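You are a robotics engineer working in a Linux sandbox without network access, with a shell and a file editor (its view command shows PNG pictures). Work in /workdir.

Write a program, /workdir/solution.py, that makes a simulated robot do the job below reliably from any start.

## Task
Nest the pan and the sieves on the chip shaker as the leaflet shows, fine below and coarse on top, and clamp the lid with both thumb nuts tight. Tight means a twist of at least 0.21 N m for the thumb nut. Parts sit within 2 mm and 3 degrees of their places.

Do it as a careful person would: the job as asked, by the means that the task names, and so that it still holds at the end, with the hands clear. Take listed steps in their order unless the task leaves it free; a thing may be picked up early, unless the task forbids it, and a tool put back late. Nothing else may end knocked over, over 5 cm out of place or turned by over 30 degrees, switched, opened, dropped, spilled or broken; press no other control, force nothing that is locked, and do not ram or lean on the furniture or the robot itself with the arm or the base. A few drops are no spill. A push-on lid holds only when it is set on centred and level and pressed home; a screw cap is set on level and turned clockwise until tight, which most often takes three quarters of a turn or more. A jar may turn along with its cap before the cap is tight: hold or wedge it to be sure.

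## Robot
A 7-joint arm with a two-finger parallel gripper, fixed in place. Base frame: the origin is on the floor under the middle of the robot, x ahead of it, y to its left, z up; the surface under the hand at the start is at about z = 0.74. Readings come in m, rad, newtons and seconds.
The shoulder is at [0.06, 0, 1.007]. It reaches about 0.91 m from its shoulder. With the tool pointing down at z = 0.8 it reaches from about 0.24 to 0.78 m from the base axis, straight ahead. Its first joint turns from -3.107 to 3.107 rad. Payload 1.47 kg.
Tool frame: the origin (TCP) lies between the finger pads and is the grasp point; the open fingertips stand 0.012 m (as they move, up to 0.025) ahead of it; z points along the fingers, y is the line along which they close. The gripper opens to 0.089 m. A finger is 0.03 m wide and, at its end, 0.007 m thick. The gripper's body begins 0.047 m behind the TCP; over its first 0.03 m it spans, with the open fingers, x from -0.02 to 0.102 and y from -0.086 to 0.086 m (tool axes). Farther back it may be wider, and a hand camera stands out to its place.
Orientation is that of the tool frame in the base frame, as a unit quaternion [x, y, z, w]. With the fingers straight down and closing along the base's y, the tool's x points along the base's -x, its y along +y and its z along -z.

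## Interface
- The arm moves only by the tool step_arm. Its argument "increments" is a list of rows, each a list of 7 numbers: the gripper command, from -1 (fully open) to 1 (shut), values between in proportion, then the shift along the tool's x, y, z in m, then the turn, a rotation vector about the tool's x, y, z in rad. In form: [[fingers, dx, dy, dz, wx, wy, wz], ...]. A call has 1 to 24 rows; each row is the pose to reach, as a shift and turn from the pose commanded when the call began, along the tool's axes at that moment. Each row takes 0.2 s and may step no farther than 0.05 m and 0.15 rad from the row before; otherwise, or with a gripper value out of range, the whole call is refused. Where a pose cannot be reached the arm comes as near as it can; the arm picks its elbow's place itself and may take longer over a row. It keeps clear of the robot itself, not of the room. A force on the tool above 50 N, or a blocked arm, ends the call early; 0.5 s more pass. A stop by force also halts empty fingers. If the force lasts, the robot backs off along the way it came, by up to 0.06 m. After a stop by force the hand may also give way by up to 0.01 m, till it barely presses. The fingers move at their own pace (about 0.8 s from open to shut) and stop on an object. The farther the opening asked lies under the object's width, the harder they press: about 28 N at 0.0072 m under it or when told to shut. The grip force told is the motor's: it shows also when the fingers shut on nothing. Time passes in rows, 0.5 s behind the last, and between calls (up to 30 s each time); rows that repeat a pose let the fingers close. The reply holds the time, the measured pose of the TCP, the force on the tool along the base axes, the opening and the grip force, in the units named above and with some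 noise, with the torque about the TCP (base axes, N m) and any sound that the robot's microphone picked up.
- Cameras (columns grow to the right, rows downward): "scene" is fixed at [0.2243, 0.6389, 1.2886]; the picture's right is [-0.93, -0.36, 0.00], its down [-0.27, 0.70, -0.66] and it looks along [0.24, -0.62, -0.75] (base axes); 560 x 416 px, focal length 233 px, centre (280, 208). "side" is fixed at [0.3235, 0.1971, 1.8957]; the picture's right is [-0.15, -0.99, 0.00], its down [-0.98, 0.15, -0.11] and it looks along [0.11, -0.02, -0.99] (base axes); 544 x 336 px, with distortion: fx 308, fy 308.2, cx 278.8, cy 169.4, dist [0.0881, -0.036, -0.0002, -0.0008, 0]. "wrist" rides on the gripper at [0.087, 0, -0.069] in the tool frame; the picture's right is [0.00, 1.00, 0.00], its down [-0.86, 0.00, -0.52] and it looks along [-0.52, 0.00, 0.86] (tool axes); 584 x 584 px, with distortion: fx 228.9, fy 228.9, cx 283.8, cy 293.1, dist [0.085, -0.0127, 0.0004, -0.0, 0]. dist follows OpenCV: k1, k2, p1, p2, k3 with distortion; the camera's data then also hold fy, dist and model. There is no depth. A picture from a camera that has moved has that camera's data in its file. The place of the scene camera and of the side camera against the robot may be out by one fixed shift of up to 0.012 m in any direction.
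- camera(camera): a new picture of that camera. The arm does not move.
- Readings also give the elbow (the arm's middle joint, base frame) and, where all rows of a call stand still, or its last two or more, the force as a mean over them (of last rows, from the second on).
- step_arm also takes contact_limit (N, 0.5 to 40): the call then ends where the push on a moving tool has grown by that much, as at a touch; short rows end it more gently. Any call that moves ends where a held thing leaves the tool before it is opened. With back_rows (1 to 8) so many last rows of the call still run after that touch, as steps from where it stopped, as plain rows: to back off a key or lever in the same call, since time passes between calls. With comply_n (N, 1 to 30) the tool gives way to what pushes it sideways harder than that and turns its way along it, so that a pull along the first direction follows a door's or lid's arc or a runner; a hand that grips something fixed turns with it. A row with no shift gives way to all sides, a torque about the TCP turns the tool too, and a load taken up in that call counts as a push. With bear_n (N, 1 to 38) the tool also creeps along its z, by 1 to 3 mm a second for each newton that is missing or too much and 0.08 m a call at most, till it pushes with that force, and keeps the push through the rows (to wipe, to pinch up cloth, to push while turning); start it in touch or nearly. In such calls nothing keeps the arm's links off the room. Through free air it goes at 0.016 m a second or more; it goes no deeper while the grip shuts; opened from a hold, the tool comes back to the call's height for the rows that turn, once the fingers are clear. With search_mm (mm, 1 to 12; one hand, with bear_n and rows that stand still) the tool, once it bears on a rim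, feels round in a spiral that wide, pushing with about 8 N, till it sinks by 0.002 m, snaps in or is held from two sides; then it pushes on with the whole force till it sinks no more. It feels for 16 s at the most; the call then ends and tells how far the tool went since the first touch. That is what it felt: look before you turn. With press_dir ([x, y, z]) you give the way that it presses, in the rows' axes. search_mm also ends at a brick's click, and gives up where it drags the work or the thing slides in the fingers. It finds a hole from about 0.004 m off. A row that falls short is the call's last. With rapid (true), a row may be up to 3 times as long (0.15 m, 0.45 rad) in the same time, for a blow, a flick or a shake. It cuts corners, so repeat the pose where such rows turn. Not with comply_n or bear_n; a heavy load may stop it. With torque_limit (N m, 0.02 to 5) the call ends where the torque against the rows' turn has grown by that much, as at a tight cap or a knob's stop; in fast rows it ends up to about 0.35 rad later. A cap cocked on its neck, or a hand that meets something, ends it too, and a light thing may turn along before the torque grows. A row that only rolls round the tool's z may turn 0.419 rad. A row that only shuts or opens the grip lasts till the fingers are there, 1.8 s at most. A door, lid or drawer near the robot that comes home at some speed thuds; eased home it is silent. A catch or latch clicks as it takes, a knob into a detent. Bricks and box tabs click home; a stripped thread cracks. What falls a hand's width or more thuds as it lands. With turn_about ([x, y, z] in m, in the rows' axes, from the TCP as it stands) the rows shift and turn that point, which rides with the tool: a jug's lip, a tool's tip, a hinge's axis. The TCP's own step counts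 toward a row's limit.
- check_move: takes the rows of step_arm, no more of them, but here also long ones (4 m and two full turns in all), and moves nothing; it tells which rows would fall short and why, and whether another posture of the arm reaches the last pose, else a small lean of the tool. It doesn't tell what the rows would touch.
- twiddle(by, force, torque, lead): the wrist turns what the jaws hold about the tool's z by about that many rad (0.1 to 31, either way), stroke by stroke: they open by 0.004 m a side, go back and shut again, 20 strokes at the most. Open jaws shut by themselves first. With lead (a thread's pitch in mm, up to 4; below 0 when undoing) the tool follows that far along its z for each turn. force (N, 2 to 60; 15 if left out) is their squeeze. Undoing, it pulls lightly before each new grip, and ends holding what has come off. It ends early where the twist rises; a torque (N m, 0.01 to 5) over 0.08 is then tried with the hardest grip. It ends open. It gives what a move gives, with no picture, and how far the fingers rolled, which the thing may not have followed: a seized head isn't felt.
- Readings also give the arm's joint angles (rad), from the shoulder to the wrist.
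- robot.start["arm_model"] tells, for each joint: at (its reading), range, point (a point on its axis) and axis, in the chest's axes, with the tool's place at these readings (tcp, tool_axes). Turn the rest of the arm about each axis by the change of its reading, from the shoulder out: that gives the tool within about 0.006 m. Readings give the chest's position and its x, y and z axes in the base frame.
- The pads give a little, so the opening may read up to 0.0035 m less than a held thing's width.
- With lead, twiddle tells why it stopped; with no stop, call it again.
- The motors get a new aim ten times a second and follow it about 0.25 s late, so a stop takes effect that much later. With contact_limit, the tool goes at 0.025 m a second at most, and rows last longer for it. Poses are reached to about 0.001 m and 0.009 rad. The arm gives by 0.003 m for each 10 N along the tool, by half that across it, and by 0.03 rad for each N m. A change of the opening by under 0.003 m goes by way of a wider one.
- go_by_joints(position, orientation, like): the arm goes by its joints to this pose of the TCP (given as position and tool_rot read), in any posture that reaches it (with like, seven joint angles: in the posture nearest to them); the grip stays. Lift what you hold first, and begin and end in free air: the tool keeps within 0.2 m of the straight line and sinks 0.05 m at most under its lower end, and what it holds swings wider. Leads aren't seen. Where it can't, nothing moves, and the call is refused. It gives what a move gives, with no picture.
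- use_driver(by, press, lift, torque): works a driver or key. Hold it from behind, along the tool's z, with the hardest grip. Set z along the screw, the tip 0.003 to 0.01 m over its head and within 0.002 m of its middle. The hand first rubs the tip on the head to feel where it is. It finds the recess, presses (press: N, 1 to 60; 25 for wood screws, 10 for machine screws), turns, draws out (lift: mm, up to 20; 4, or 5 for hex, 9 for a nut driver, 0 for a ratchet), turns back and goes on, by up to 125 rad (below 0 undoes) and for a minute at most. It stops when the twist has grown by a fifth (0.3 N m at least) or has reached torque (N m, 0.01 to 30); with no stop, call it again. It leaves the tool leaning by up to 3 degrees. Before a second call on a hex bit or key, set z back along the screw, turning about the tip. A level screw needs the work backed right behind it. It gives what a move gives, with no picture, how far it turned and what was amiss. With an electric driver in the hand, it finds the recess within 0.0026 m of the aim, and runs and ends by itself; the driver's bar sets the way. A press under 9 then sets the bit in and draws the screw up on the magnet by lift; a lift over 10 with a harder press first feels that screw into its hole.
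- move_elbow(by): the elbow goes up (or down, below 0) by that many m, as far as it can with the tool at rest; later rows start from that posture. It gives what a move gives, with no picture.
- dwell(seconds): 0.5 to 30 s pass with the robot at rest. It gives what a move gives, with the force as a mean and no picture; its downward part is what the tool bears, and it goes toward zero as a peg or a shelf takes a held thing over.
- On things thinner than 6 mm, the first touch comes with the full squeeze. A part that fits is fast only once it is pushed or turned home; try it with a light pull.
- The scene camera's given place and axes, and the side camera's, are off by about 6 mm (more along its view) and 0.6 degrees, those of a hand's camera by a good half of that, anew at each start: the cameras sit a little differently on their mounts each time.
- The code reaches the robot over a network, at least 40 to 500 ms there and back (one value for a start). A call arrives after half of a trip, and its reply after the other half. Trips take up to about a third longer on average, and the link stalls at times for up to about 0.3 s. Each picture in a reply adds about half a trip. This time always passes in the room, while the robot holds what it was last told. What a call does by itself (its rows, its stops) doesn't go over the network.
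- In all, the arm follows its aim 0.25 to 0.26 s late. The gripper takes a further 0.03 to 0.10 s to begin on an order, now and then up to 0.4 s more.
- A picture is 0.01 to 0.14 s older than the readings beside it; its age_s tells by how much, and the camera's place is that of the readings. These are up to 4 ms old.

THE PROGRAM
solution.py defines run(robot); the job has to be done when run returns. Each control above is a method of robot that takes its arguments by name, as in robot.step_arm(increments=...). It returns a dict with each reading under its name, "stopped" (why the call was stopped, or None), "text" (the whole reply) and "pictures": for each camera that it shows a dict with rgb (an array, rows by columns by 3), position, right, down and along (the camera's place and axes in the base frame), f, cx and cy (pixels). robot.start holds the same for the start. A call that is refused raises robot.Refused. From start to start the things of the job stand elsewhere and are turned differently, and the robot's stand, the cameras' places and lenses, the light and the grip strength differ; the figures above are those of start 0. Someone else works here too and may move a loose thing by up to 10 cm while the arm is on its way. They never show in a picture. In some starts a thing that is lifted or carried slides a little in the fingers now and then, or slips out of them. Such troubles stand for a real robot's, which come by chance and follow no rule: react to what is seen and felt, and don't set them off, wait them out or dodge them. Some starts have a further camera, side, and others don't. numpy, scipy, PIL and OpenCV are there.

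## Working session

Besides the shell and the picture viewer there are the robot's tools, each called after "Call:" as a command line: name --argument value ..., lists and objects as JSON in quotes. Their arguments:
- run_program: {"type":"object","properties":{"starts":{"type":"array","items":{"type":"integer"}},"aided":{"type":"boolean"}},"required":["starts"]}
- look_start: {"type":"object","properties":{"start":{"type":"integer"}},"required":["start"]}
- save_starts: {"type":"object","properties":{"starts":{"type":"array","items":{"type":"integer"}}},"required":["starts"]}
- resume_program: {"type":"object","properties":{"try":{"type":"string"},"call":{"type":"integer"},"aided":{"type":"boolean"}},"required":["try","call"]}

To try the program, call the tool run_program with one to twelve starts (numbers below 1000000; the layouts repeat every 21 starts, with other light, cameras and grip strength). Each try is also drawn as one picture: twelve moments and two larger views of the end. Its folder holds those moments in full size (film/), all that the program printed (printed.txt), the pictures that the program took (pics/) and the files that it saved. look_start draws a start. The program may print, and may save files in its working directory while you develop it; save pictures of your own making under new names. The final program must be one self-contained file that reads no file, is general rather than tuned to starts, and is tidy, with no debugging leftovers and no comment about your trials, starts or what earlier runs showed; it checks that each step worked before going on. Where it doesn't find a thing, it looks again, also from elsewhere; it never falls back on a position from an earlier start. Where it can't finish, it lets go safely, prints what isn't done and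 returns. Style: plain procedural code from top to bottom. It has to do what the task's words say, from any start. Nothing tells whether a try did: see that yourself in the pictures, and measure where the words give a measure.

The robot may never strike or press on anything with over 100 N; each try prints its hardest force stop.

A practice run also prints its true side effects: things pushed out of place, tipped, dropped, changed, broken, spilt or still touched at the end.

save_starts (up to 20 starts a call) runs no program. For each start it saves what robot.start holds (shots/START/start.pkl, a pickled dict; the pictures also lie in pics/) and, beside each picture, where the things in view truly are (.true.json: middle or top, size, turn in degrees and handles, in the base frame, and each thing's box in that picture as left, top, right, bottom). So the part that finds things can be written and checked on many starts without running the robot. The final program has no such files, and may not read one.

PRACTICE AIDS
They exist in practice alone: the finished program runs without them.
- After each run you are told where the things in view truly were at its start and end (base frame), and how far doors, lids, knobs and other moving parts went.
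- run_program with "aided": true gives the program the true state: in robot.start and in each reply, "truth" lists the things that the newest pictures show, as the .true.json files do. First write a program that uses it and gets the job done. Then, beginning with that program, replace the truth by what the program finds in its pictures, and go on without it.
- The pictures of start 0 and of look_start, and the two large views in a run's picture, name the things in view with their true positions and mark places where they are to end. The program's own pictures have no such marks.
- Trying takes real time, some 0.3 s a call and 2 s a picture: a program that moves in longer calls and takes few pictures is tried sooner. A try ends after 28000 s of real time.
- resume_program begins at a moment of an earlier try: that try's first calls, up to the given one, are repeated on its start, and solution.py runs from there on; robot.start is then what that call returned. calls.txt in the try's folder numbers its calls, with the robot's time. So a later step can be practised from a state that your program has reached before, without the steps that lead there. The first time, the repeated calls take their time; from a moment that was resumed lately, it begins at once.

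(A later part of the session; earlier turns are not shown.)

```bash
cd /workdir; ls; wc -l src/*.py; cat src/p1_base.py src/p2_vision.py
```

```text
__pycache__
build.sh
dev
pics
runs
shots
solution.py
src
src_bak_014
src_bak_019
src_bak_023
start0
t1.py
t10.py
t11.py
t12.py
t13.py
t14.py
t15.py
t16.py
t17.py
t18.py
t19.py
t2.py
t20.py
t21.py
t22.py
t23.py
t24.py
t25.py
t26.py
t27.py
t28.py
t29.py
t3.py
t30.py
t31.py
t32.py
t33.py
t4.py
t5.py
t6.py
t7.py
t8.py
t9.py
tr.sh
  222 src/p1_base.py
  324 src/p2_vision.py
  256 src/p3_plan.py
  509 src/p4_act.py
   99 src/p5_setup.py
 1410 total
"""Nest the pan and the sieves on the chip shaker, put the lid on and tighten both thumb nuts.

Lengths are in m, angles in rad. A pose is a 4 x 4 matrix in the base frame; the frame of a
thing has its origin in the middle of its underside and z along its axis.
"""
import itertools
from types import SimpleNamespace

import cv2
import numpy as np
from scipy.spatial.transform import Rotation

# The parts, bottom to top, and their dimensions.
BOWLS = ('pan', 'fine sieve', 'medium sieve', 'coarse sieve')
PARTS = (*BOWLS, 'lid', 'nut', 'nut')
BOWL_R, BOWL_WALL, BOWL_H, SKIRT = 0.051, 0.003, 0.042, 0.008
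BASE_L, BASE_W, BASE_H = 0.100, 0.070, 0.046
RING_IN, RING_OUT, RING_H = 0.048, 0.054, 0.054
ROD_X, ROD_R, ROD_H = 0.072, 0.0037, 0.207
LID_R, LID_H, BAR_L, BAR_W, BAR_H, HOLE_R = 0.053, 0.003, 0.088, 0.014, 0.006, 0.0053
KNOB_R, KNOB_H = 0.012, 0.030
NUT_R, NUT_H, BOSS_R, BOSS_H, NUT_HOLE = 0.015, 0.016, 0.008, 0.006, 0.0044
LEAD_IN, PITCH, FLAT = 0.0035, 0.00125, np.pi / 6
STACK_H = BASE_H + 4 * (BOWL_H - SKIRT) + SKIRT
TABLE_Z = 0.74

FULL_GAP = 0.089
X, Y, Z = np.eye(3)

S = SimpleNamespace()


class Failed(Exception):
    """A step cannot be finished."""


class Lost(Exception):
    """The part is not, or no longer, in the fingers."""


# ---------------------------------------------------------------- geometry

def frame(position=(0, 0, 0), axes=np.eye(3)):
    pose = np.eye(4)
    pose[:3, :3], pose[:3, 3] = axes, position
    return pose


def turn(rotvec):
    return frame(axes=cv2.Rodrigues(np.asarray(rotvec, float))[0])


def upright(position, yaw=0.0):
    return frame(position) @ turn(yaw * Z)


def raised(pose, height):
    return frame(height * Z) @ pose


def inverse(pose):
    return frame(-pose[:3, 3] @ pose[:3, :3], pose[:3, :3].T)


def place(pose, points):
    return points @ np.swapaxes(pose[..., :3, :3], -1, -2) + pose[..., None, :3, 3]


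def rotvec_of(pose):
    return Rotation.from_matrix(pose[..., :3, :3]).as_rotvec()


def yaw_of(pose):
    return np.arctan2(pose[1, 0] - pose[0, 1], pose[0, 0] + pose[1, 1])


def tilt_of(pose):
    return np.arccos(min(abs(pose[2, 2]), 1.0))


def apart(a, b):
    """Horizontal distance between two poses."""
    return np.linalg.norm(a[:2, 3] - b[:2, 3])


def wrap(angle, period=2 * np.pi):
    return (angle + period / 2) % period - period / 2


def nudged(pose, by):
    """The pose shifted by by[:3] and turned by by[3:], both in its own axes."""
    return pose @ frame(by[:3]) @ turn(by[3:])


def lying(spot, quarters):
    """The pose of a nut that is tipped over by so many quarter turns, with its head over the spot."""
    middle = (BOSS_H + NUT_H) / 2
    height = (middle, NUT_R * np.cos(FLAT / 2), NUT_H - middle)[quarters]
    return raised(spot, height) @ turn(quarters * np.pi / 2 * Y) @ frame(-middle * Z)


def tipped(pose):
    """By how many quarter turns a thing is tipped over."""
    return 1 - round(pose[2, 2])


def righted(pose):
    """The pose that a fallen nut would have if it stood upright in its place."""
    return pose @ inverse(lying(np.eye(4), tipped(pose)))


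def tip_reach(gap):
    """How far the fingertips stand ahead of the TCP."""
    return 0.025 - 0.013 * (max(gap, 0) / FULL_GAP) ** 3.5


def hand_boxes(gap):
    """The hand as boxes (low corner, high corner) in the tool frame; fingers come first."""
    half, tip = gap / 2, tip_reach(gap)
    boxes = []
    for width, inner, outer, back, front in ((0.016, half, half + 0.008, 0.024, 0.0),
                                             (0.016, half, half + 0.020, 0.062, 0.018),
                                             (0.020, half / 2, half + 0.044, 0.100, 0.055)):
        boxes.append([(-width, inner, tip - back), (width, outer, tip - front)])
        boxes.append([(-width, -outer, tip - back), (width, -inner, tip - front)])
    boxes += [[(-0.027, -0.055, -0.090), (0.027, 0.055, -0.047)],
              [(-0.058, -0.055, -0.290), (0.040, 0.055, -0.085)],
              [(0.030, -0.008, -0.135), (0.085, 0.008, -0.075)],
              [(0.068, -0.014, -0.095), (0.104, 0.014, -0.055)]]
    return np.array(boxes)


def corners(box):
    return np.array(list(itertools.product(*box.T)))


# ---------------------------------------------------------------- the things' edges

def circle(radius, z, count, x=0.0):
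    """Edges are arrays of rows: a point, then the edge's direction there."""
    angle = (np.arange(count) + 0.5) * 2 * np.pi / count
    cos, sin, zero = np.cos(angle), np.sin(angle), np.zeros(count)
    return np.column_stack([x + radius * cos, radius * sin, zero + z, -sin, cos, zero])


def line(start, end, count):
    start, span = np.asarray(start, float), np.subtract(end, start)
    points = start + span * ((np.arange(count) + 0.5) / count)[:, None]
    return np.hstack([points, np.tile(span / np.linalg.norm(span), (count, 1))])


def polygon(vertices, spacing):
    ends = zip(vertices, np.roll(vertices, -1, axis=0))
    return np.vstack([line(a, b, max(2, int(np.linalg.norm(b - a) / spacing))) for a, b in ends])


def rectangle(x, y, z, spacing):
    return polygon(np.array([(x, -y, z), (x, y, z), (-x, y, z), (-x, -y, z)]), spacing)


def facing(edges, eye):
    """The part of an anticlockwise level outline whose wall is seen from the eye."""
    sight = eye - edges[:, :3]
    outward = np.cross(edges[:, 3:], Z)
    return edges[(sight * outward).sum(1) > 0.1 * np.linalg.norm(sight, axis=1)]


def flanks(radius, low, high, count, eye, x=0.0):
    """The two outline edges of an upright cylinder."""
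    across = np.cross(eye - x * X, Z)
    across *= radius / (np.linalg.norm(across) + 1e-9)
    feet = (x * X + across, x * X - across)
    return np.vstack([line(foot + low * Z, foot + high * Z, count) for foot in feet])


def unhidden(edges, eye, radius, low, high):
    """The edges that are not behind an upright cylinder on the axis."""
    points = edges[:, :3]
    seen = np.ones(len(points), bool)
    for z in np.linspace(low, high, 12):
        share = (z - points[:, 2]) / (eye[2] - points[:, 2])
        crossing = points[:, :2] + share[:, None] * (eye[:2] - points[:, :2])
        seen &= (share < 0) | (np.linalg.norm(crossing, axis=1) > radius)
    return edges[seen]


def nut_outline(eye):
    top, bottom = (polygon(circle(NUT_R, z, 12)[:, :3], 0.002) for z in (NUT_H, BOSS_H))
    slope = eye[2] / (np.linalg.norm(eye[:2]) + 1e-9)
    if slope > 0.5:
        return np.vstack([top, facing(bottom, eye), circle(NUT_HOLE, NUT_H, 16)])
    edges = [facing(top, eye), flanks(NUT_R, BOSS_H, NUT_H, 5, eye), flanks(BOSS_R, 0, BOSS_H / 2, 2, eye)]
    if slope < -0.25:
        edges += [unhidden(bottom, eye, BOSS_R, 0, BOSS_H), circle(BOSS_R, 0, 32), circle(NUT_HOLE, 0, 16)]
    else:
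        edges += [facing(bottom, eye), facing(circle(BOSS_R, 0, 24), eye)]
    return np.vstack(edges)


def outline(kind, eye):
    """The edges of a thing that show from the eye, all in its own frame; a closed shaker shows its lid."""
    if kind in BOWLS:
        return np.vstack([circle(BOWL_R, BOWL_H, 72), circle(BOWL_R - BOWL_WALL, BOWL_H, 72),
                          facing(circle(BOWL_R, SKIRT, 48), eye)])
    if kind == 'nut':
        return nut_outline(eye)
    if kind == 'boss':
        edges = np.vstack([circle(BOSS_R, z, 32) for z in (0, BOSS_H)])
        return edges[edges[:, :2] @ eye[:2] > 0]
    if kind == 'lid':
        disc = circle(LID_R, LID_H, 60)
        flat = np.vstack([disc[np.abs(disc[:, 1]) > BAR_W + 0.003], rectangle(BAR_L, BAR_W, BAR_H, 0.006),
                          circle(HOLE_R, BAR_H, 16, ROD_X), circle(HOLE_R, BAR_H, 16, -ROD_X)])
        return np.vstack([unhidden(flat, eye, KNOB_R + 0.001, BAR_H, KNOB_H), circle(KNOB_R, KNOB_H - 0.001, 16),
                          flanks(KNOB_R, BAR_H, KNOB_H - 0.002, 4, eye)])
    if S.lid is not None:
        edges = outline('lid', place(inverse(S.lid), eye[None])[0])
        return np.hstack([place(S.lid, edges[:, :3]), edges[:, 3:] @ S.lid[:3, :3].T])
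    edges = [rectangle(BASE_L, BASE_W, BASE_H, 0.012), circle(RING_IN, RING_H, 60), circle(RING_OUT, RING_H, 60)]
    for x in (ROD_X, -ROD_X):
        edges += [flanks(ROD_R, RING_H, ROD_H - 0.003, 20, eye, x), circle(ROD_R, ROD_H, 8, x)]
    return unhidden(np.vstack(edges), eye, BOWL_R + 0.001, RING_H + 0.001, S.stack) if S.stack else np.vstack(edges)


# ---------------------------------------------------------------- pictures

def camera_axes(picture):
    return Rotation.from_matrix(np.column_stack([picture['right'], picture['down'], picture['along']])).as_matrix()


def slopes_of(image):
    """Squared colour gradients as two channels, with the doubled angle, so that an edge's sign does not count."""
    dx, dy = (cv2.Sobel(image, -1, *order) / 8 for order in ((1, 0), (0, 1)))
    return np.dstack([(dx * dx - dy * dy).sum(2), (2 * dx * dy).sum(2)])


def make_view(picture, reading):
    """A wrist picture with the hand's pose, its edge strengths and where the hand hides the room."""
    rgb = picture['rgb'].astype(np.float32)
    view = SimpleNamespace(
        hand=frame(reading['position'], camera_axes(picture) @ S.told_axes.T),
        focal=np.array([picture['f'], picture.get('fy', picture['f'])]),
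        centre=np.array([picture['cx'], picture['cy']]) - 0.5,
        dist=np.array(picture.get('dist', np.zeros(5))),
        colour=cv2.GaussianBlur(rgb, (0, 0), 0.6) + 4,
        image=cv2.GaussianBlur(16 * np.sqrt(rgb + 4), (0, 0), 0.6),
        gap=reading['finger_gap'], rings={})
    view.slopes = slopes_of(view.image)
    view.open = np.zeros(rgb.shape[:2], np.uint8)
    view.open[4:-4, 4:-4] = 1
    for box in hand_boxes(reading['finger_gap'])[:7]:
        pixels = project(view, place(view.hand, corners(box)))
        cv2.fillConvexPoly(view.open, cv2.convexHull(pixels.round().astype(np.int32)), 0)
    view.open[int(project(view, place(view.hand, np.array([[0.027, 0, -0.047]])))[0, 1]):] = 0
    return view


def hide_load(view):
    """Mark where the held part hides the room."""
    points = 1.04 * outline(S.held, Z)[:, :3]
    points = np.vstack([points, points * (1, 1, 0)])
    for piece in (points[np.linalg.norm(points[:, :2], axis=1) < 0.056], points[np.abs(points[:, 1]) < 0.016]):
        pixels = project(view, place(view.hand @ S.load, piece))
        cv2.fillConvexPoly(view.open, cv2.convexHull(pixels.round().astype(np.int32)), 0)


def project(view, points):
    camera = view.hand @ S.mount
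    local = (points - camera[:3, 3]) @ camera[:3, :3]
    x, y = (np.clip(local[..., i] / np.maximum(local[..., 2], 1e-3), -2, 2) for i in (0, 1))
    k1, k2, p1, p2, k3 = view.dist
    r2 = x * x + y * y
    scale = 1 + r2 * (k1 + r2 * (k2 + r2 * k3))
    return view.centre + view.focal * np.stack([x * scale + 2 * p1 * x * y + p2 * (r2 + 2 * x * x),
                                                y * scale + 2 * p2 * x * y + p1 * (r2 + 2 * y * y)], -1)


def sample(image, pixels, method=cv2.INTER_LINEAR):
    pixels = np.atleast_3d(pixels if pixels.ndim > 2 else pixels[None]).astype(np.float32)
    return cv2.remap(image, pixels[..., 0], pixels[..., 1], method)


def edges_in(view, kind, pose):
    return outline(kind, (inverse(pose) @ view.hand @ S.mount)[:3, 3])


def trace(view, edges, poses):
    """Pixels, normals in the picture and visibility of a thing's edges at one or many poses."""
    points = place(poses, edges[:, :3])
    pixels = project(view, points)
    along = project(view, place(poses, edges[:, :3] + 1e-4 * edges[:, 3:])) - pixels
    normals = along[..., ::-1] * (1, -1) / (np.linalg.norm(along, axis=-1, keepdims=True) + 1e-12)
    seen = sample(view.open, pixels, cv2.INTER_NEAREST).reshape(pixels.shape[:-1]) > 0
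    if view.gap > 0.02:
        seen |= (np.abs(place(inverse(view.hand), points) - 0.015 * Z) < (0.025, view.gap / 2 + 0.001, 0.025)).all(-1)
    return pixels, normals, seen


def evidence(views, kind, poses, blur=0.0):
    """For each pose, from 0 to 1: how much of the thing's outline the pictures show there."""
    total, count = 0, 0
    for view in views:
        edges = edges_in(view, kind, poses[len(poses) // 2])
        slopes = cv2.GaussianBlur(view.slopes, (0, 0), blur) if blur else view.slopes
        pixels, normals, seen = trace(view, edges[::2] if blur else edges, poses)
        slope, (nx, ny) = sample(slopes, pixels), np.moveaxis(normals, -1, 0)
        strength = np.sqrt(np.maximum(slope[..., 0] * (nx * nx - ny * ny) + slope[..., 1] * 2 * nx * ny, 0))
        total = total + (seen * strength / (strength + 6)).sum(1)
        count = count + seen.sum(1)
    return total / np.maximum(count, 0.4 * seen.shape[1])


def match_edges(view, kind, pose, reach):
    """The picture's edges within reach pixels of the outline: model points, pixels, normals."""
    edges = edges_in(view, kind, pose)
    pixels, normals, seen = trace(view, edges, pose)
    steps = np.arange(-reach - 1, reach + 1.01, 0.25)
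    across = pixels[:, None] + steps[:, None] * normals[:, None]
    sideways = normals[:, None, ::-1] * (1, -1)
    profile = sum(sample(view.image, across + k * sideways, cv2.INTER_CUBIC) for k in (-1, 0, 1)) / 3
    slope = np.linalg.norm(profile[:, 4:] - profile[:, :-4], axis=2)
    before, middle, after, steps = slope[:, :-2], slope[:, 1:-1], slope[:, 2:], steps[3:-3]
    merit = (middle > before) * (middle >= after) * np.sqrt(middle) * np.exp(-0.5 * (steps / (0.6 * reach)) ** 2)
    best = np.arange(len(edges)), merit.argmax(1)
    bend = np.minimum(before[best] - 2 * middle[best] + after[best], -1e-6)
    offset = steps[best[1]] + 0.125 * (before[best] - after[best]) / bend
    good = seen & (merit[best] > 0) & (middle[best] > 3)
    return edges[good, :3], (pixels + offset[:, None] * normals)[good], normals[good]


def linearise(view, pose, matches):
    """Misfit of the matches in pixels, and its rates for a nudge of the thing and of the camera."""
    points, pixels, normals = matches
    world, camera = place(pose, points), view.hand @ S.mount
    here = project(view, world)
    pull = np.column_stack([((project(view, world + 1e-5 * axis) - here) * normals).sum(1) for axis in (X, Y, Z)]) / 1e-5
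    on_thing, on_camera = pull @ pose[:3, :3], -pull @ camera[:3, :3]
    return (((here - pixels) * normals).sum(1), np.hstack([on_thing, np.cross(points, on_thing)]),
            np.hstack([on_camera, np.cross(place(inverse(camera), world), on_camera)]))


def solve(misfit, rates, slack, scale):
    """The change that best removes the misfit, with little heed to outliers; slack is its likely size."""
    rates, change = rates * slack, np.zeros(len(slack))
    for width in scale * np.geomspace(6, 1, 10):
        weighted = rates.T / (1 + ((misfit + rates @ change) / width) ** 2)
        change = -np.linalg.solve(weighted @ rates + 0.1 * np.eye(len(slack)), weighted @ misfit)
    return change * slack


# How freely a fit may shift and turn a thing along its own axes.
FREE = np.array([0.005, 0.005, 0.005, 0.1, 0.1, 0.1])


def refine(views, kind, pose, slack):
    """Fit the pose to the edges, to a fraction of a pixel."""
    for reach in (3, 2, 1.5, 1.5):
        misfits, rates, _ = zip(*(linearise(view, pose, match_edges(view, kind, pose, reach)) for view in views))
        pose = nudged(pose, solve(np.concatenate(misfits), np.vstack(rates), slack, reach / 5))
    return pose


def best_fit(views, kind, guesses, slack, tries=5):
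    """Refine the most likely of the guessed poses; gives the best pose and its evidence."""
    rough = np.concatenate([evidence(views, kind, guesses[i:i + 2000], 1.2) for i in range(0, len(guesses), 2000)])
    fits = np.array([refine(views, kind, guesses[i], slack) for i in np.argsort(-rough)[:tries]])
    scores = [evidence(views, kind, fit[None])[0] for fit in fits]
    return fits[np.argmax(scores)], max(scores)


def spread(pose, *ranges):
    """The pose nudged by all combinations of the values given for x, y, z and the three turns."""
    changes = np.array(list(itertools.product(*ranges)), float)
    poses = np.tile(np.eye(4), (len(changes), 1, 1))
    poses[:, :3, :3], poses[:, :3, 3] = Rotation.from_rotvec(changes[:, 3:]).as_matrix(), changes[:, :3]
    return pose @ poses


def span(reach, step):
    return np.arange(-round(reach / step), round(reach / step) + 1) * step


# ---------------------------------------------------------------- finding things

# The evidence that counts as seen, and the less that will do for a thing right where it is expected.
SEEN, THERE = 0.48, 0.37

# Red and blue, each over green, of the bowls' walls.
HUES = ((1.06, 0.95), (0.80, 0.77), (0.85, 1.33), (1.9, 0.89))


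def rings(view, radius, height, count):
    """Places on the table over which the picture shows a level ring of this radius at this height."""
    cell = 0.002 if radius < 0.02 else 0.003
    camera = (view.hand @ S.mount)[:3, 3]
    offsets = span(min(0.7, 2.0 * (camera[2] - S.table)), cell)
    grid = np.dstack([*np.meshgrid(camera[0] + offsets, camera[1] + offsets), np.full([len(offsets)] * 2, S.table + height)])
    pixels = project(view, grid)
    slopes = slopes_of(sample(view.image, pixels))
    slopes *= (sample(view.open, pixels, cv2.INTER_NEAREST) / (np.linalg.norm(slopes, axis=2) + 40))[..., None]
    xs, ys = np.meshgrid(*[span(radius + 4 * cell, cell)] * 2)
    ring = np.exp(-0.5 * ((np.hypot(xs, ys) - radius) / cell) ** 2)
    response = sum(cv2.filter2D(slopes[..., i], -1, ring * wave(2 * np.arctan2(ys, xs)) / ring.sum())
                   for i, wave in enumerate((np.cos, np.sin)))
    peaks = (response == cv2.dilate(response, np.ones((9, 9)))) & (response > 0.17)
    peaks &= np.linalg.norm(grid[..., :2] - S.shoulder[:2], axis=2) > 0.15
    return [upright(spot - height * Z) for spot in grid[peaks][np.argsort(-response[peaks])[:count]]]


def showing(views, kind, pose):
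    """The views that have most of the thing in them, nearest first."""
    views = [v for v in views if trace(v, edges_in(v, kind, pose), pose)[2].mean() > 0.55]
    return sorted(views, key=lambda v: np.linalg.norm((v.hand @ S.mount - pose)[:3, 3]))


def fit_near(views, kind, pose, reach, yaws=(0,)):
    """The best pose at the same height within reach of this one, and its evidence."""
    offsets, up = span(reach, 0.002 if kind == 'nut' else 0.003), np.abs(np.round(Z @ pose[:3, :3]))
    guesses = spread(frame(pose[:3, 3]), offsets, offsets, [0], [0], [0], yaws) @ frame(axes=pose[:3, :3])
    return best_fit(views, kind, guesses, FREE * np.concatenate([1 - up, up]), tries=3)


def colours_on(view, pose, radius, height):
    """The colours along a level circle on the thing's axis, where it is not hidden by the hand."""
    pixels = project(view, place(pose, circle(radius, height, 36)[:, :3]))
    colours = sample(view.colour, pixels)[sample(view.open, pixels, cv2.INTER_NEAREST) > 0]
    return colours if len(colours) else np.ones((1, 3))


def colour_share(view, kind, pose):
    """How much of the thing, if it is at this pose, has the right colour in the picture."""
    if kind == 'nut':
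        red, green, blue = np.vstack([colours_on(view, pose, 0.0095, NUT_H), colours_on(view, pose, 0.012, 0.011)]).T
        return np.mean((blue < 0.8 * green) & (red > 0.95 * green))
    if kind == 'lid':
        knob, plate = np.median(colours_on(view, pose, 0.006, KNOB_H), axis=0), colours_on(view, pose, 0.04, LID_H)
        return np.mean((knob.sum() < 0.85 * plate.sum(1)) & (np.ptp(np.log(plate), axis=1) < 0.25))
    if kind == 'shaker' and S.lid is not None:
        return colour_share(view, 'lid', pose @ S.lid)
    if kind == 'shaker':
        red, green, blue = colours_on(view, pose, 0.064, BASE_H).T
        return np.mean((np.abs(red / green - 0.94) < 0.14) & (np.abs(blue / green - 1) < 0.17))
    wall = colours_on(view, pose, BOWL_R - BOWL_WALL / 2, BOWL_H - 0.007)
    hues = np.linalg.norm(np.log(wall[:, None, ::2] / wall[:, None, 1:2] / np.array(HUES)), axis=2).argmin(1)
    dark = wall.sum(1) < 0.8 * np.median(view.colour[::8, ::8].sum(2))
    return np.mean((hues == BOWLS.index(kind)) & (dark | (kind != 'pan')))


def sighting(view, kind, spot):
    """The pose of a thing of this kind at about this spot and its evidence, if the picture shows one."""
    yaws = {'nut': span(0.17, 0.17), 'lid': span(np.pi / 2, 0.05), 'shaker': span(np.pi / 2, 0.05)}.get(kind, [0])
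    if colour_share(view, kind, spot) > 0.4 and showing([view], kind, spot):
        pose, score = fit_near([view], kind, spot, 0.003, yaws)
        if score > {'nut': 0.68, 'shaker': 0.52}.get(kind, 0.61) and colour_share(view, kind, pose) > 0.6:
            return score, pose
    return None


def ledges(point):
    """The heights over the table at which a nut can come to rest at this place."""
    x, y, _ = place(inverse(S.shaker), point[None])[0]
    return [height for height, there in (
        (0, abs(x) > BASE_L or abs(y) > BASE_W),
        (BASE_H, abs(x) < BASE_L and abs(y) < BASE_W and np.hypot(x, y) > RING_OUT),
        (STACK_H + LID_H, S.lid is not None and np.hypot(x, y) < LID_R),
        (ROD_H - LEAD_IN, np.hypot(x + (ROD_X if S.nuts else -ROD_X), y) < 0.008)) if there]


def overlap(view, pose, blob):
    """From 0 to 1: how well a nut at this pose covers the blob of pixels."""
    shape = np.zeros(blob.shape, np.uint8)
    for radius, low, high in ((NUT_R, BOSS_H, NUT_H), (BOSS_R, 0, BOSS_H)):
        pixels = project(view, place(pose, np.vstack([circle(radius, z, 12)[:, :3] for z in (low, high)])))
        cv2.fillConvexPoly(shape, cv2.convexHull((16 * pixels).astype(np.int32)), 1, shift=4)
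    return (shape & blob).sum() / (shape | blob).sum()


def brass_blobs(view):
    """The patches of brass colour in the picture: for each its filled shape and the ray through its middle."""
    yellow = np.clip(100 * np.log(view.colour[..., 1] / view.colour[..., 2]) + 100, 0, 255).astype(np.uint8)
    brass = (cv2.subtract(yellow, cv2.medianBlur(yellow, 151)) > 35) * view.open
    for contour in cv2.findContours(brass, cv2.RETR_EXTERNAL, cv2.CHAIN_APPROX_NONE)[0]:
        if cv2.contourArea(contour) > 25:
            blob = cv2.drawContours(np.zeros_like(brass), [contour], -1, 1, -1)
            middle = (np.argwhere(blob).mean(0)[::-1] - view.centre) / view.focal
            ray = cv2.undistortPoints(middle[None, None], np.eye(3), view.dist)[0, 0]
            yield blob, (view.hand @ S.mount)[:3, :3] @ (*ray, 1)


def fallen_nuts(view):
    """Sightings of nuts that may lie any way up, on the table or on the shaker."""
    camera, found = (view.hand @ S.mount)[:3, 3], []
    for blob, ray in brass_blobs(view):
        guesses = []
        for height in (0, BASE_H, STACK_H + LID_H, ROD_H - LEAD_IN):
            spot = camera + ray * (S.table + height + 0.012 - camera[2]) / ray[2] - 0.012 * Z
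            if ray[2] < -0.4 and height in ledges(spot):
                guesses += [upright(spot), lying(upright(spot), 2)]
                guesses += [lying(upright(spot, FLAT * k), 1) for k in range(12)]
        fits = [fit_near([view], 'nut', guess, 0.003, span(0.17, 0.17))
                for guess in guesses if overlap(view, guess, blob) > 0.45]
        flipped = any(tipped(pose) == 2 and evidence([view], 'boss', pose[None])[0] > 0.5 for pose, _ in fits)
        fits = [((score + overlap(view, pose, blob)) / 2, pose)
                for pose, score in fits if tipped(pose) != (0 if flipped else 2)]
        found += sorted(fits, key=lambda fit: fit[0])[-1:]
    return [fit for fit in found if fit[0] > 0.56]


def find(views, kind):
    """The poses of the things of a kind that stand on the table in these views, surest first."""
    ring = {'nut': (NUT_R, NUT_H), 'lid': (LID_R, LID_H),
            'shaker': (BOWL_R, max(S.stack, RING_H))}.get(kind, (BOWL_R - BOWL_WALL / 2, BOWL_H))
    found = []
    for view in views:
        if ring not in view.rings:
            view.rings[ring] = rings(view, *ring, 12)
        spots = [spot for spot in view.rings[ring] if kind == 'shaker' or S.shaker is None or apart(spot, S.shaker) > 0.075]
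        found += fallen_nuts(view) if kind == 'nut' and S.fallen else filter(None, (sighting(view, kind, spot) for spot in spots))
    votes = [sum(score - SEEN for score, other in found if apart(pose, other) < 0.02) + score / 100 for score, pose in found]
    poses = []
    for index in np.argsort(votes)[::-1]:
        if all(apart(found[index][1], other) > (0.025 if kind == 'nut' else 0.09) for other in poses):
            poses.append(found[index][1])
    return poses


def calibrate(views, things):
    """Fit the camera's mount, the table's height and the things' poses to all views together."""
    poses = [pose for _, pose in things]
    slack = np.concatenate([[0.005] * 6, [0.005], np.tile([0.005, 0.005, 0.1], len(poses))])
    for first in (True, False, False, False):
        misfits, rates = [], []
        for index, ((kind, _), pose) in enumerate(zip(things, poses)):
            for view in showing(views, kind, pose):
                local, score = fit_near([view], kind, pose, 0.012) if first else (pose, 1)
                if score > SEEN:
                    misfit, by_thing, by_camera = linearise(view, pose, match_edges(view, kind, local, 1.5))
                    rows = np.zeros((len(misfit), len(slack)))
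                    rows[:, :6], rows[:, 6] = by_camera, by_thing[:, 2]
                    rows[:, 7 + 3 * index:10 + 3 * index] = by_thing[:, [0, 1, 5]]
                    misfits.append(misfit)
                    rates.append(rows)
        change = solve(np.concatenate(misfits), np.vstack(rates), slack, 1.0 if first else 0.3)
        S.mount, S.table = nudged(S.mount, change[:6]), S.table + change[6]
        poses = [nudged(pose, (x, y, change[6], 0, 0, yaw)) for pose, (x, y, yaw) in zip(poses, change[7:].reshape(-1, 3))]
    return poses
```

```bash
cd /workdir; cat src/p3_plan.py
```

```text
# ---------------------------------------------------------------- the arm's reach and room

DOWN = frame(axes=np.diag([1.0, -1.0, -1.0]))
CARRY = 0.29
NUT_LEANS = (0, 0.1, 0.2, 0.3, 0.4, 0.5, 0.6)


def arm(joints):
    """For rows of joint angles: the tool's poses, the joints' centres and their axes."""
    moved = np.tile(np.eye(4), (len(joints), 1, 1))
    centres, axes = [], []
    for point, axis, angle in zip(S.points, S.axes, (joints - S.at).T):
        centres.append(place(moved, point[None])[:, 0])
        axes.append(moved[:, :3, :3] @ axis)
        step = np.tile(np.eye(4), (len(joints), 1, 1))
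        step[:, :3, :3] = Rotation.from_rotvec(angle[:, None] * axis).as_matrix()
        step[:, :3, 3] = point - step[:, :3, :3] @ point
        moved = moved @ step
    return moved @ S.tool_at, np.stack(centres, 1), np.stack(axes, 1)


def bearing(pose):
    return np.arctan2(pose[..., 1, 3] - S.shoulder[1], pose[..., 0, 3] - S.shoulder[0])


def postures(poses):
    """Joint angles with the elbow straight up for each pose, and the reach to spare (below 0: out of reach)."""
    joints = np.tile([0, 0.4, 0, 1.5, 0, 1.2, 0], (len(poses), 1))
    joints[:, 0] = bearing(poses)
    joints[:, 6] = wrap(joints[:, 0] - np.arctan2(poses[:, 1, 0] + poses[:, 0, 1], poses[:, 0, 0] - poses[:, 1, 1]))
    used = [0, 1, 3, 4, 5, 6]
    for _ in range(25):
        tools, centres, axes = arm(joints)
        twist = Rotation.from_matrix(poses[:, :3, :3] @ tools[:, :3, :3].swapaxes(1, 2)).as_rotvec()
        error = np.hstack([poses[:, :3, 3] - tools[:, :3, 3], 0.3 * twist])
        rates = np.concatenate([np.cross(axes, tools[:, None, :3, 3] - centres), 0.3 * axes], 2)[:, used]
        step = np.linalg.solve(rates @ rates.swapaxes(1, 2) + 2e-4 * np.eye(6), rates @ error[..., None])[..., 0]
        joints[:, used] += np.clip(step, -0.25, 0.25)
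        joints[:, 3] = np.maximum(joints[:, 3], 0.1)
    inside = ((joints > S.limits[:, 0] + 0.1) & (joints < S.limits[:, 1] - 0.1)).all(1) & (np.abs(joints[:, 6]) < 2.6)
    spare = S.arm_length - 0.010 - np.linalg.norm(centres[:, 5] - S.shoulder, axis=1)
    return joints, np.where(inside & (np.linalg.norm(error, axis=1) < 0.001), spare, -1)


def obstacles(without=None, stack=True):
    """Points on the shaker and on the loose parts; the part at the pose 'without' is left out."""
    fixed = [rectangle(BASE_L, BASE_W, BASE_H, 0.008)]
    fixed += [circle(ROD_R, z, 4, x) for x in (ROD_X, -ROD_X) for z in np.linspace(BASE_H, ROD_H, 20)]
    if stack:
        fixed += [circle(RING_OUT, z, 36) for z in np.arange(max(S.stack, RING_H), BASE_H, -0.015)]
    if S.lid is not None:
        fixed += [circle(radius, STACK_H + KNOB_H, 12, x) for radius, x in ((KNOB_R, 0), (NUT_R, ROD_X), (NUT_R, -ROD_X))
                  if stack or x == 0]
    cloud = [place(S.shaker, np.vstack(fixed)[:, :3])]
    for kind, pose in S.loose:
        if without is None or apart(pose, without) > 0.012:
            cloud.append(place(pose, outline(kind, Z)[::2, :3]))
    return np.vstack(cloud)


def room(joints, gap, cloud, load=None):
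    """The least distance from the hand, its load and the arm to the cloud and the table, over rows of joints."""
    tools, centres, axes = arm(joints)
    boxes = hand_boxes(gap)
    if load is not None:
        boxes = np.concatenate([boxes, load[None]])
    local = ((cloud - tools[:, None, :3, 3]) @ tools[:, :3, :3])[:, :, None]
    least = np.linalg.norm(np.maximum(np.maximum(boxes[:, 0] - local, local - boxes[:, 1]), 0), axis=3).min()
    least = min(least, place(tools, np.vstack([corners(box) for box in boxes[2:]]))[..., 2].min() - S.table)
    shoulder, elbow, wrist = centres[:, 1], centres[:, 3], centres[:, 5]
    fork = wrist - 0.055 * axes[:, 5]
    for start, end, radius in ((shoulder, elbow, 0.06), (elbow, wrist, 0.048), (fork, fork - 0.12 * axes[:, 4], 0.045)):
        offset, link = cloud - start[:, None], (end - start)[:, None]
        share = np.clip((offset * link).sum(2) / (link * link).sum(2), 0, 1)
        least = min(least, np.linalg.norm(offset - share[..., None] * link, axis=2).min() - radius)
    return least


def leaned(pose, height, lean):
    """The pose at this height over the table, with the fingers swung away from the robot by lean."""
    angle = bearing(pose)
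    axes = turn(lean * np.array([np.sin(angle), -np.cos(angle), 0]))[:3, :3] @ pose[:3, :3]
    return frame((pose[0, 3], pose[1, 3], S.table + height), axes)


def approach(finals, costs, gaps, rise, cloud):
    """The best way down to one of the final tool poses: from carrying height by way of a pose just above it."""
    leans = (0, 0.08, 0.16, 0.24, 0.32, 0.4)
    poses = np.array([[final, raised(final, rise)] + [leaned(final, CARRY, lean) for lean in leans] for final in finals])
    joints, spare = postures(poses.reshape(-1, 4, 4))
    joints, spare = joints.reshape(len(finals), -1, 7), spare.reshape(len(finals), -1)
    least = spare[:, :2].min(1)
    costs = costs + 0.05 * joints[:, 0, 6] ** 2 + 60 * np.maximum(0.015 - least, 0)
    best = None
    for i in np.argsort(costs):
        if best and costs[i] > best.cost:
            break
        if least[i] < 0 or spare[i, 2:].max() < 0:
            continue
        top = 2 + np.argmax(spare[i, 2:] >= 0)
        path = np.vstack([np.linspace(joints[i, 0], joints[i, 1], 3), np.linspace(joints[i, 1], joints[i, top], 8)[1:]])
        clear = room(path, gaps[i], cloud)
        cost = costs[i] + 100 * max(0.015 - clear, 0)
        if clear > 0.003 and (not best or cost < best.cost):
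            best = SimpleNamespace(final=poses[i, 0], hover=poses[i, top], gap=gaps[i], cost=cost, clear=clear, index=i)
    return best


# ---------------------------------------------------------------- grips

def rim_grip(side):
    """The tool's pose in a bowl's frame, pinching its wall."""
    return frame((0, side * (BOWL_R - BOWL_WALL / 2), BOWL_H + 0.002)) @ DOWN


def knob_grip(floor, lean):
    """The tool's pose around an upright knob or nut, the pads' lower corner just above floor."""
    tip = (0.02 * lean + 0.015 * np.sign(lean) * (np.cos(lean) - 1), 0, floor + 0.015 * abs(np.sin(lean)))
    return frame(tip) @ DOWN @ turn(lean * Y) @ frame(-tip_reach(0.028) * Z)


def nut_grip(lean):
    return knob_grip(0.004, lean)


def corner_grip(lean):
    """The tool's pose over a spot, the pads' lower corner just above it."""
    return frame(0.0025 * Z) @ DOWN @ turn(lean * Y) @ frame((0.015 * np.sign(lean), 0, -tip_reach(0.028)))


def righting_grip(pose):
    """A grip on a fallen nut that leans so far over that the hand can give it a quarter turn towards upright."""
    return inverse(pose) @ righted(pose) @ turn(np.pi * Z) @ corner_grip(1.05)


def grips(kind, pose):
    """The ways to hold a part, best first: cost and the tool's pose in the part's frame."""
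    if kind in BOWLS:
        return [(0, rim_grip(side)) for side in (1, -1)]
    if tipped(pose):
        return [(abs(lean), inverse(pose) @ righted(pose) @ turn(yaw * Z) @ corner_grip(lean))
                for lean in (0, 0.15, 0.3, -0.3, 0.6) for yaw in (0, np.pi)]
    if kind == 'nut':
        return [(4 * lean, nut_grip(lean)) for lean in NUT_LEANS] + [(3, nut_grip(-0.3))] * S.fallen
    return sorted(((4 * lean + np.cos(yaw) ** 2, turn(yaw * Z) @ knob_grip(0.011, lean))
                   for lean in (0, 0.1, 0.2, 0.3, 0.4) for yaw in np.arange(12) * np.pi / 12), key=lambda grip: grip[0])


def alike(kind, pose):
    """The part's pose turned about its upright axis, by the steps that leave a standing part about the same."""
    count = {'lid': 2, 'nut': 36 if S.fallen else 12}.get(kind, 24)
    return [pose @ turn(2 * np.pi * k / count * np.round(Z @ pose[:3, :3])) for k in range(count)]


def open_gap(kind):
    return 0.03 if kind in BOWLS else 0.048


def way_to_take(kind, pose, grip):
    """A far bowl is pinched with the hand leaning in over it; it then swings into line with the pads."""
    leans = (0, 0.1, 0.2, 0.3, 0.4, 0.5, 0.6, 0.7) if kind in BOWLS else (0,)
    options = [(same @ grip @ turn(-np.sign(grip[1, 3]) * lean * X), 3 * lean, open_gap(kind) + 0.04 * lean)
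               for lean in leans for same in ([pose] if tipped(pose) == 1 else alike(kind, pose))]
    finals, costs, gaps = map(np.array, zip(*options))
    return approach(finals, costs, gaps, 0.055, obstacles(pose, stack=kind == 'nut' or not on_shaker(pose)))


def on_shaker(pose):
    return apart(pose, S.shaker) < 0.08


def way_to_put(kind, goal, grip):
    """The way to the goal, with the part turned so that it is ready for what comes next; or None.

    On its rod a nut is to be screwed, and on its side it is to be taken again and righted.
    """
    goals = alike(kind, goal)
    costs = np.zeros(len(goals))
    if tipped(goal) == 1:
        takes = [way_to_take(kind, same, righting_grip(same)) for same in goals]
        costs = np.array([take.cost if take else 100 for take in takes])
    if kind == 'nut' and on_shaker(goal):
        high, low = turning_range(goal, grip)
        if high - low < 0.8:
            return None
        shares = np.linspace(0, 0.6, 6)
        goals = [upright(goal[:3, 3], high - share * (high - low)) for share in shares]
        costs = shares + max(1.7 - (high - low), 0)
    gaps = np.full(len(goals), open_gap(kind))
    return approach(np.array(goals) @ grip, costs, gaps, 0.03, obstacles(stack=not on_shaker(goal)))


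def choose_grip(kind, pose, goal):
    """The way to take the part, with a grip that also lets it be put at its goal; None if there is none."""
    best = None
    for cost, grip in grips(kind, pose) if tipped(goal) == tipped(pose) else [(0, righting_grip(pose))]:
        if best and cost > best.cost - 0.2:
            break
        put = way_to_put(kind, goal, grip)
        take = put and way_to_take(kind, pose, grip)
        if take and (not best or cost + put.cost + take.cost < best.cost):
            best = take
            best.cost, best.grip, best.goal = cost + put.cost + take.cost, grip, goal
    return best


def plan(kind, pose, goal):
    """The way to take the part to its goal or, if no grip serves for both ends, to a free spot; or None.

    A nut that has fallen over is put down a quarter turn nearer to upright.
    """
    ends = [lying(free_spot(), tipped(pose) - k) for k in (1, 0)] if tipped(pose) else [goal, free_spot()]
    return next(filter(None, (choose_grip(kind, pose, end) for end in ends)), None)


def turning_range(nut, grip):
    """The widest range of yaws, highest first, in which the hand can turn the nut with this grip."""
    yaws = bearing(nut) + span(1.9, 0.1) - yaw_of(grip @ DOWN)
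    cloud = obstacles(stack=False)
    joints, spare = postures(np.array([upright(nut[:3, 3], yaw) @ grip for yaw in yaws]))
    good = [more > 0.004 and room(row[None], open_gap('nut'), cloud) > 0.004 for row, more in zip(joints, spare)]
    runs = [list(run) for ok, run in itertools.groupby(range(len(yaws)), key=good.__getitem__) if ok]
    run = max(runs, key=len, default=[0])
    return yaws[run[-1]], yaws[run[0]]


def turning_grip(nut):
    """The most upright grip that leaves room for good strokes, and its range of yaws."""
    for lean in NUT_LEANS:
        high, low = turning_range(nut, nut_grip(lean))
        if high - low > 1.65:
            return nut_grip(lean), high, low
    raise Failed('the hand cannot turn the nut where it is')


def goal_of(step):
    """Where the part of this step belongs; a nut's goal is where it starts on its rod."""
    if step < 4:
        return raised(S.shaker, BASE_H + step * (BOWL_H - SKIRT))
    if step == 4:
        return raised(S.shaker, STACK_H)
    return S.shaker @ frame((ROD_X if step == 5 else -ROD_X, 0, ROD_H - LEAD_IN))


def free_spot():
    """A clear place within easy reach, among the places where the parts stood and so on the table."""
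    cloud = obstacles()[:, :2]
    spots = np.array([a + share * (b - a) for a, b in itertools.combinations(S.on_table, 2)
                      for share in np.linspace(0, 1, 13)])
    clear = np.linalg.norm(spots[:, None] - cloud, axis=2).min(1)
    out = np.linalg.norm(spots - S.shoulder[:2], axis=1)
    from_shaker = np.linalg.norm(spots - S.shaker[:2, 3], axis=1)
    merit = np.minimum(clear, 0.12) - np.maximum(np.abs(out - 0.57) - 0.04, 0) - np.maximum(0.22 - from_shaker, 0)
    return upright((*spots[np.argmax(merit)], S.table))
```

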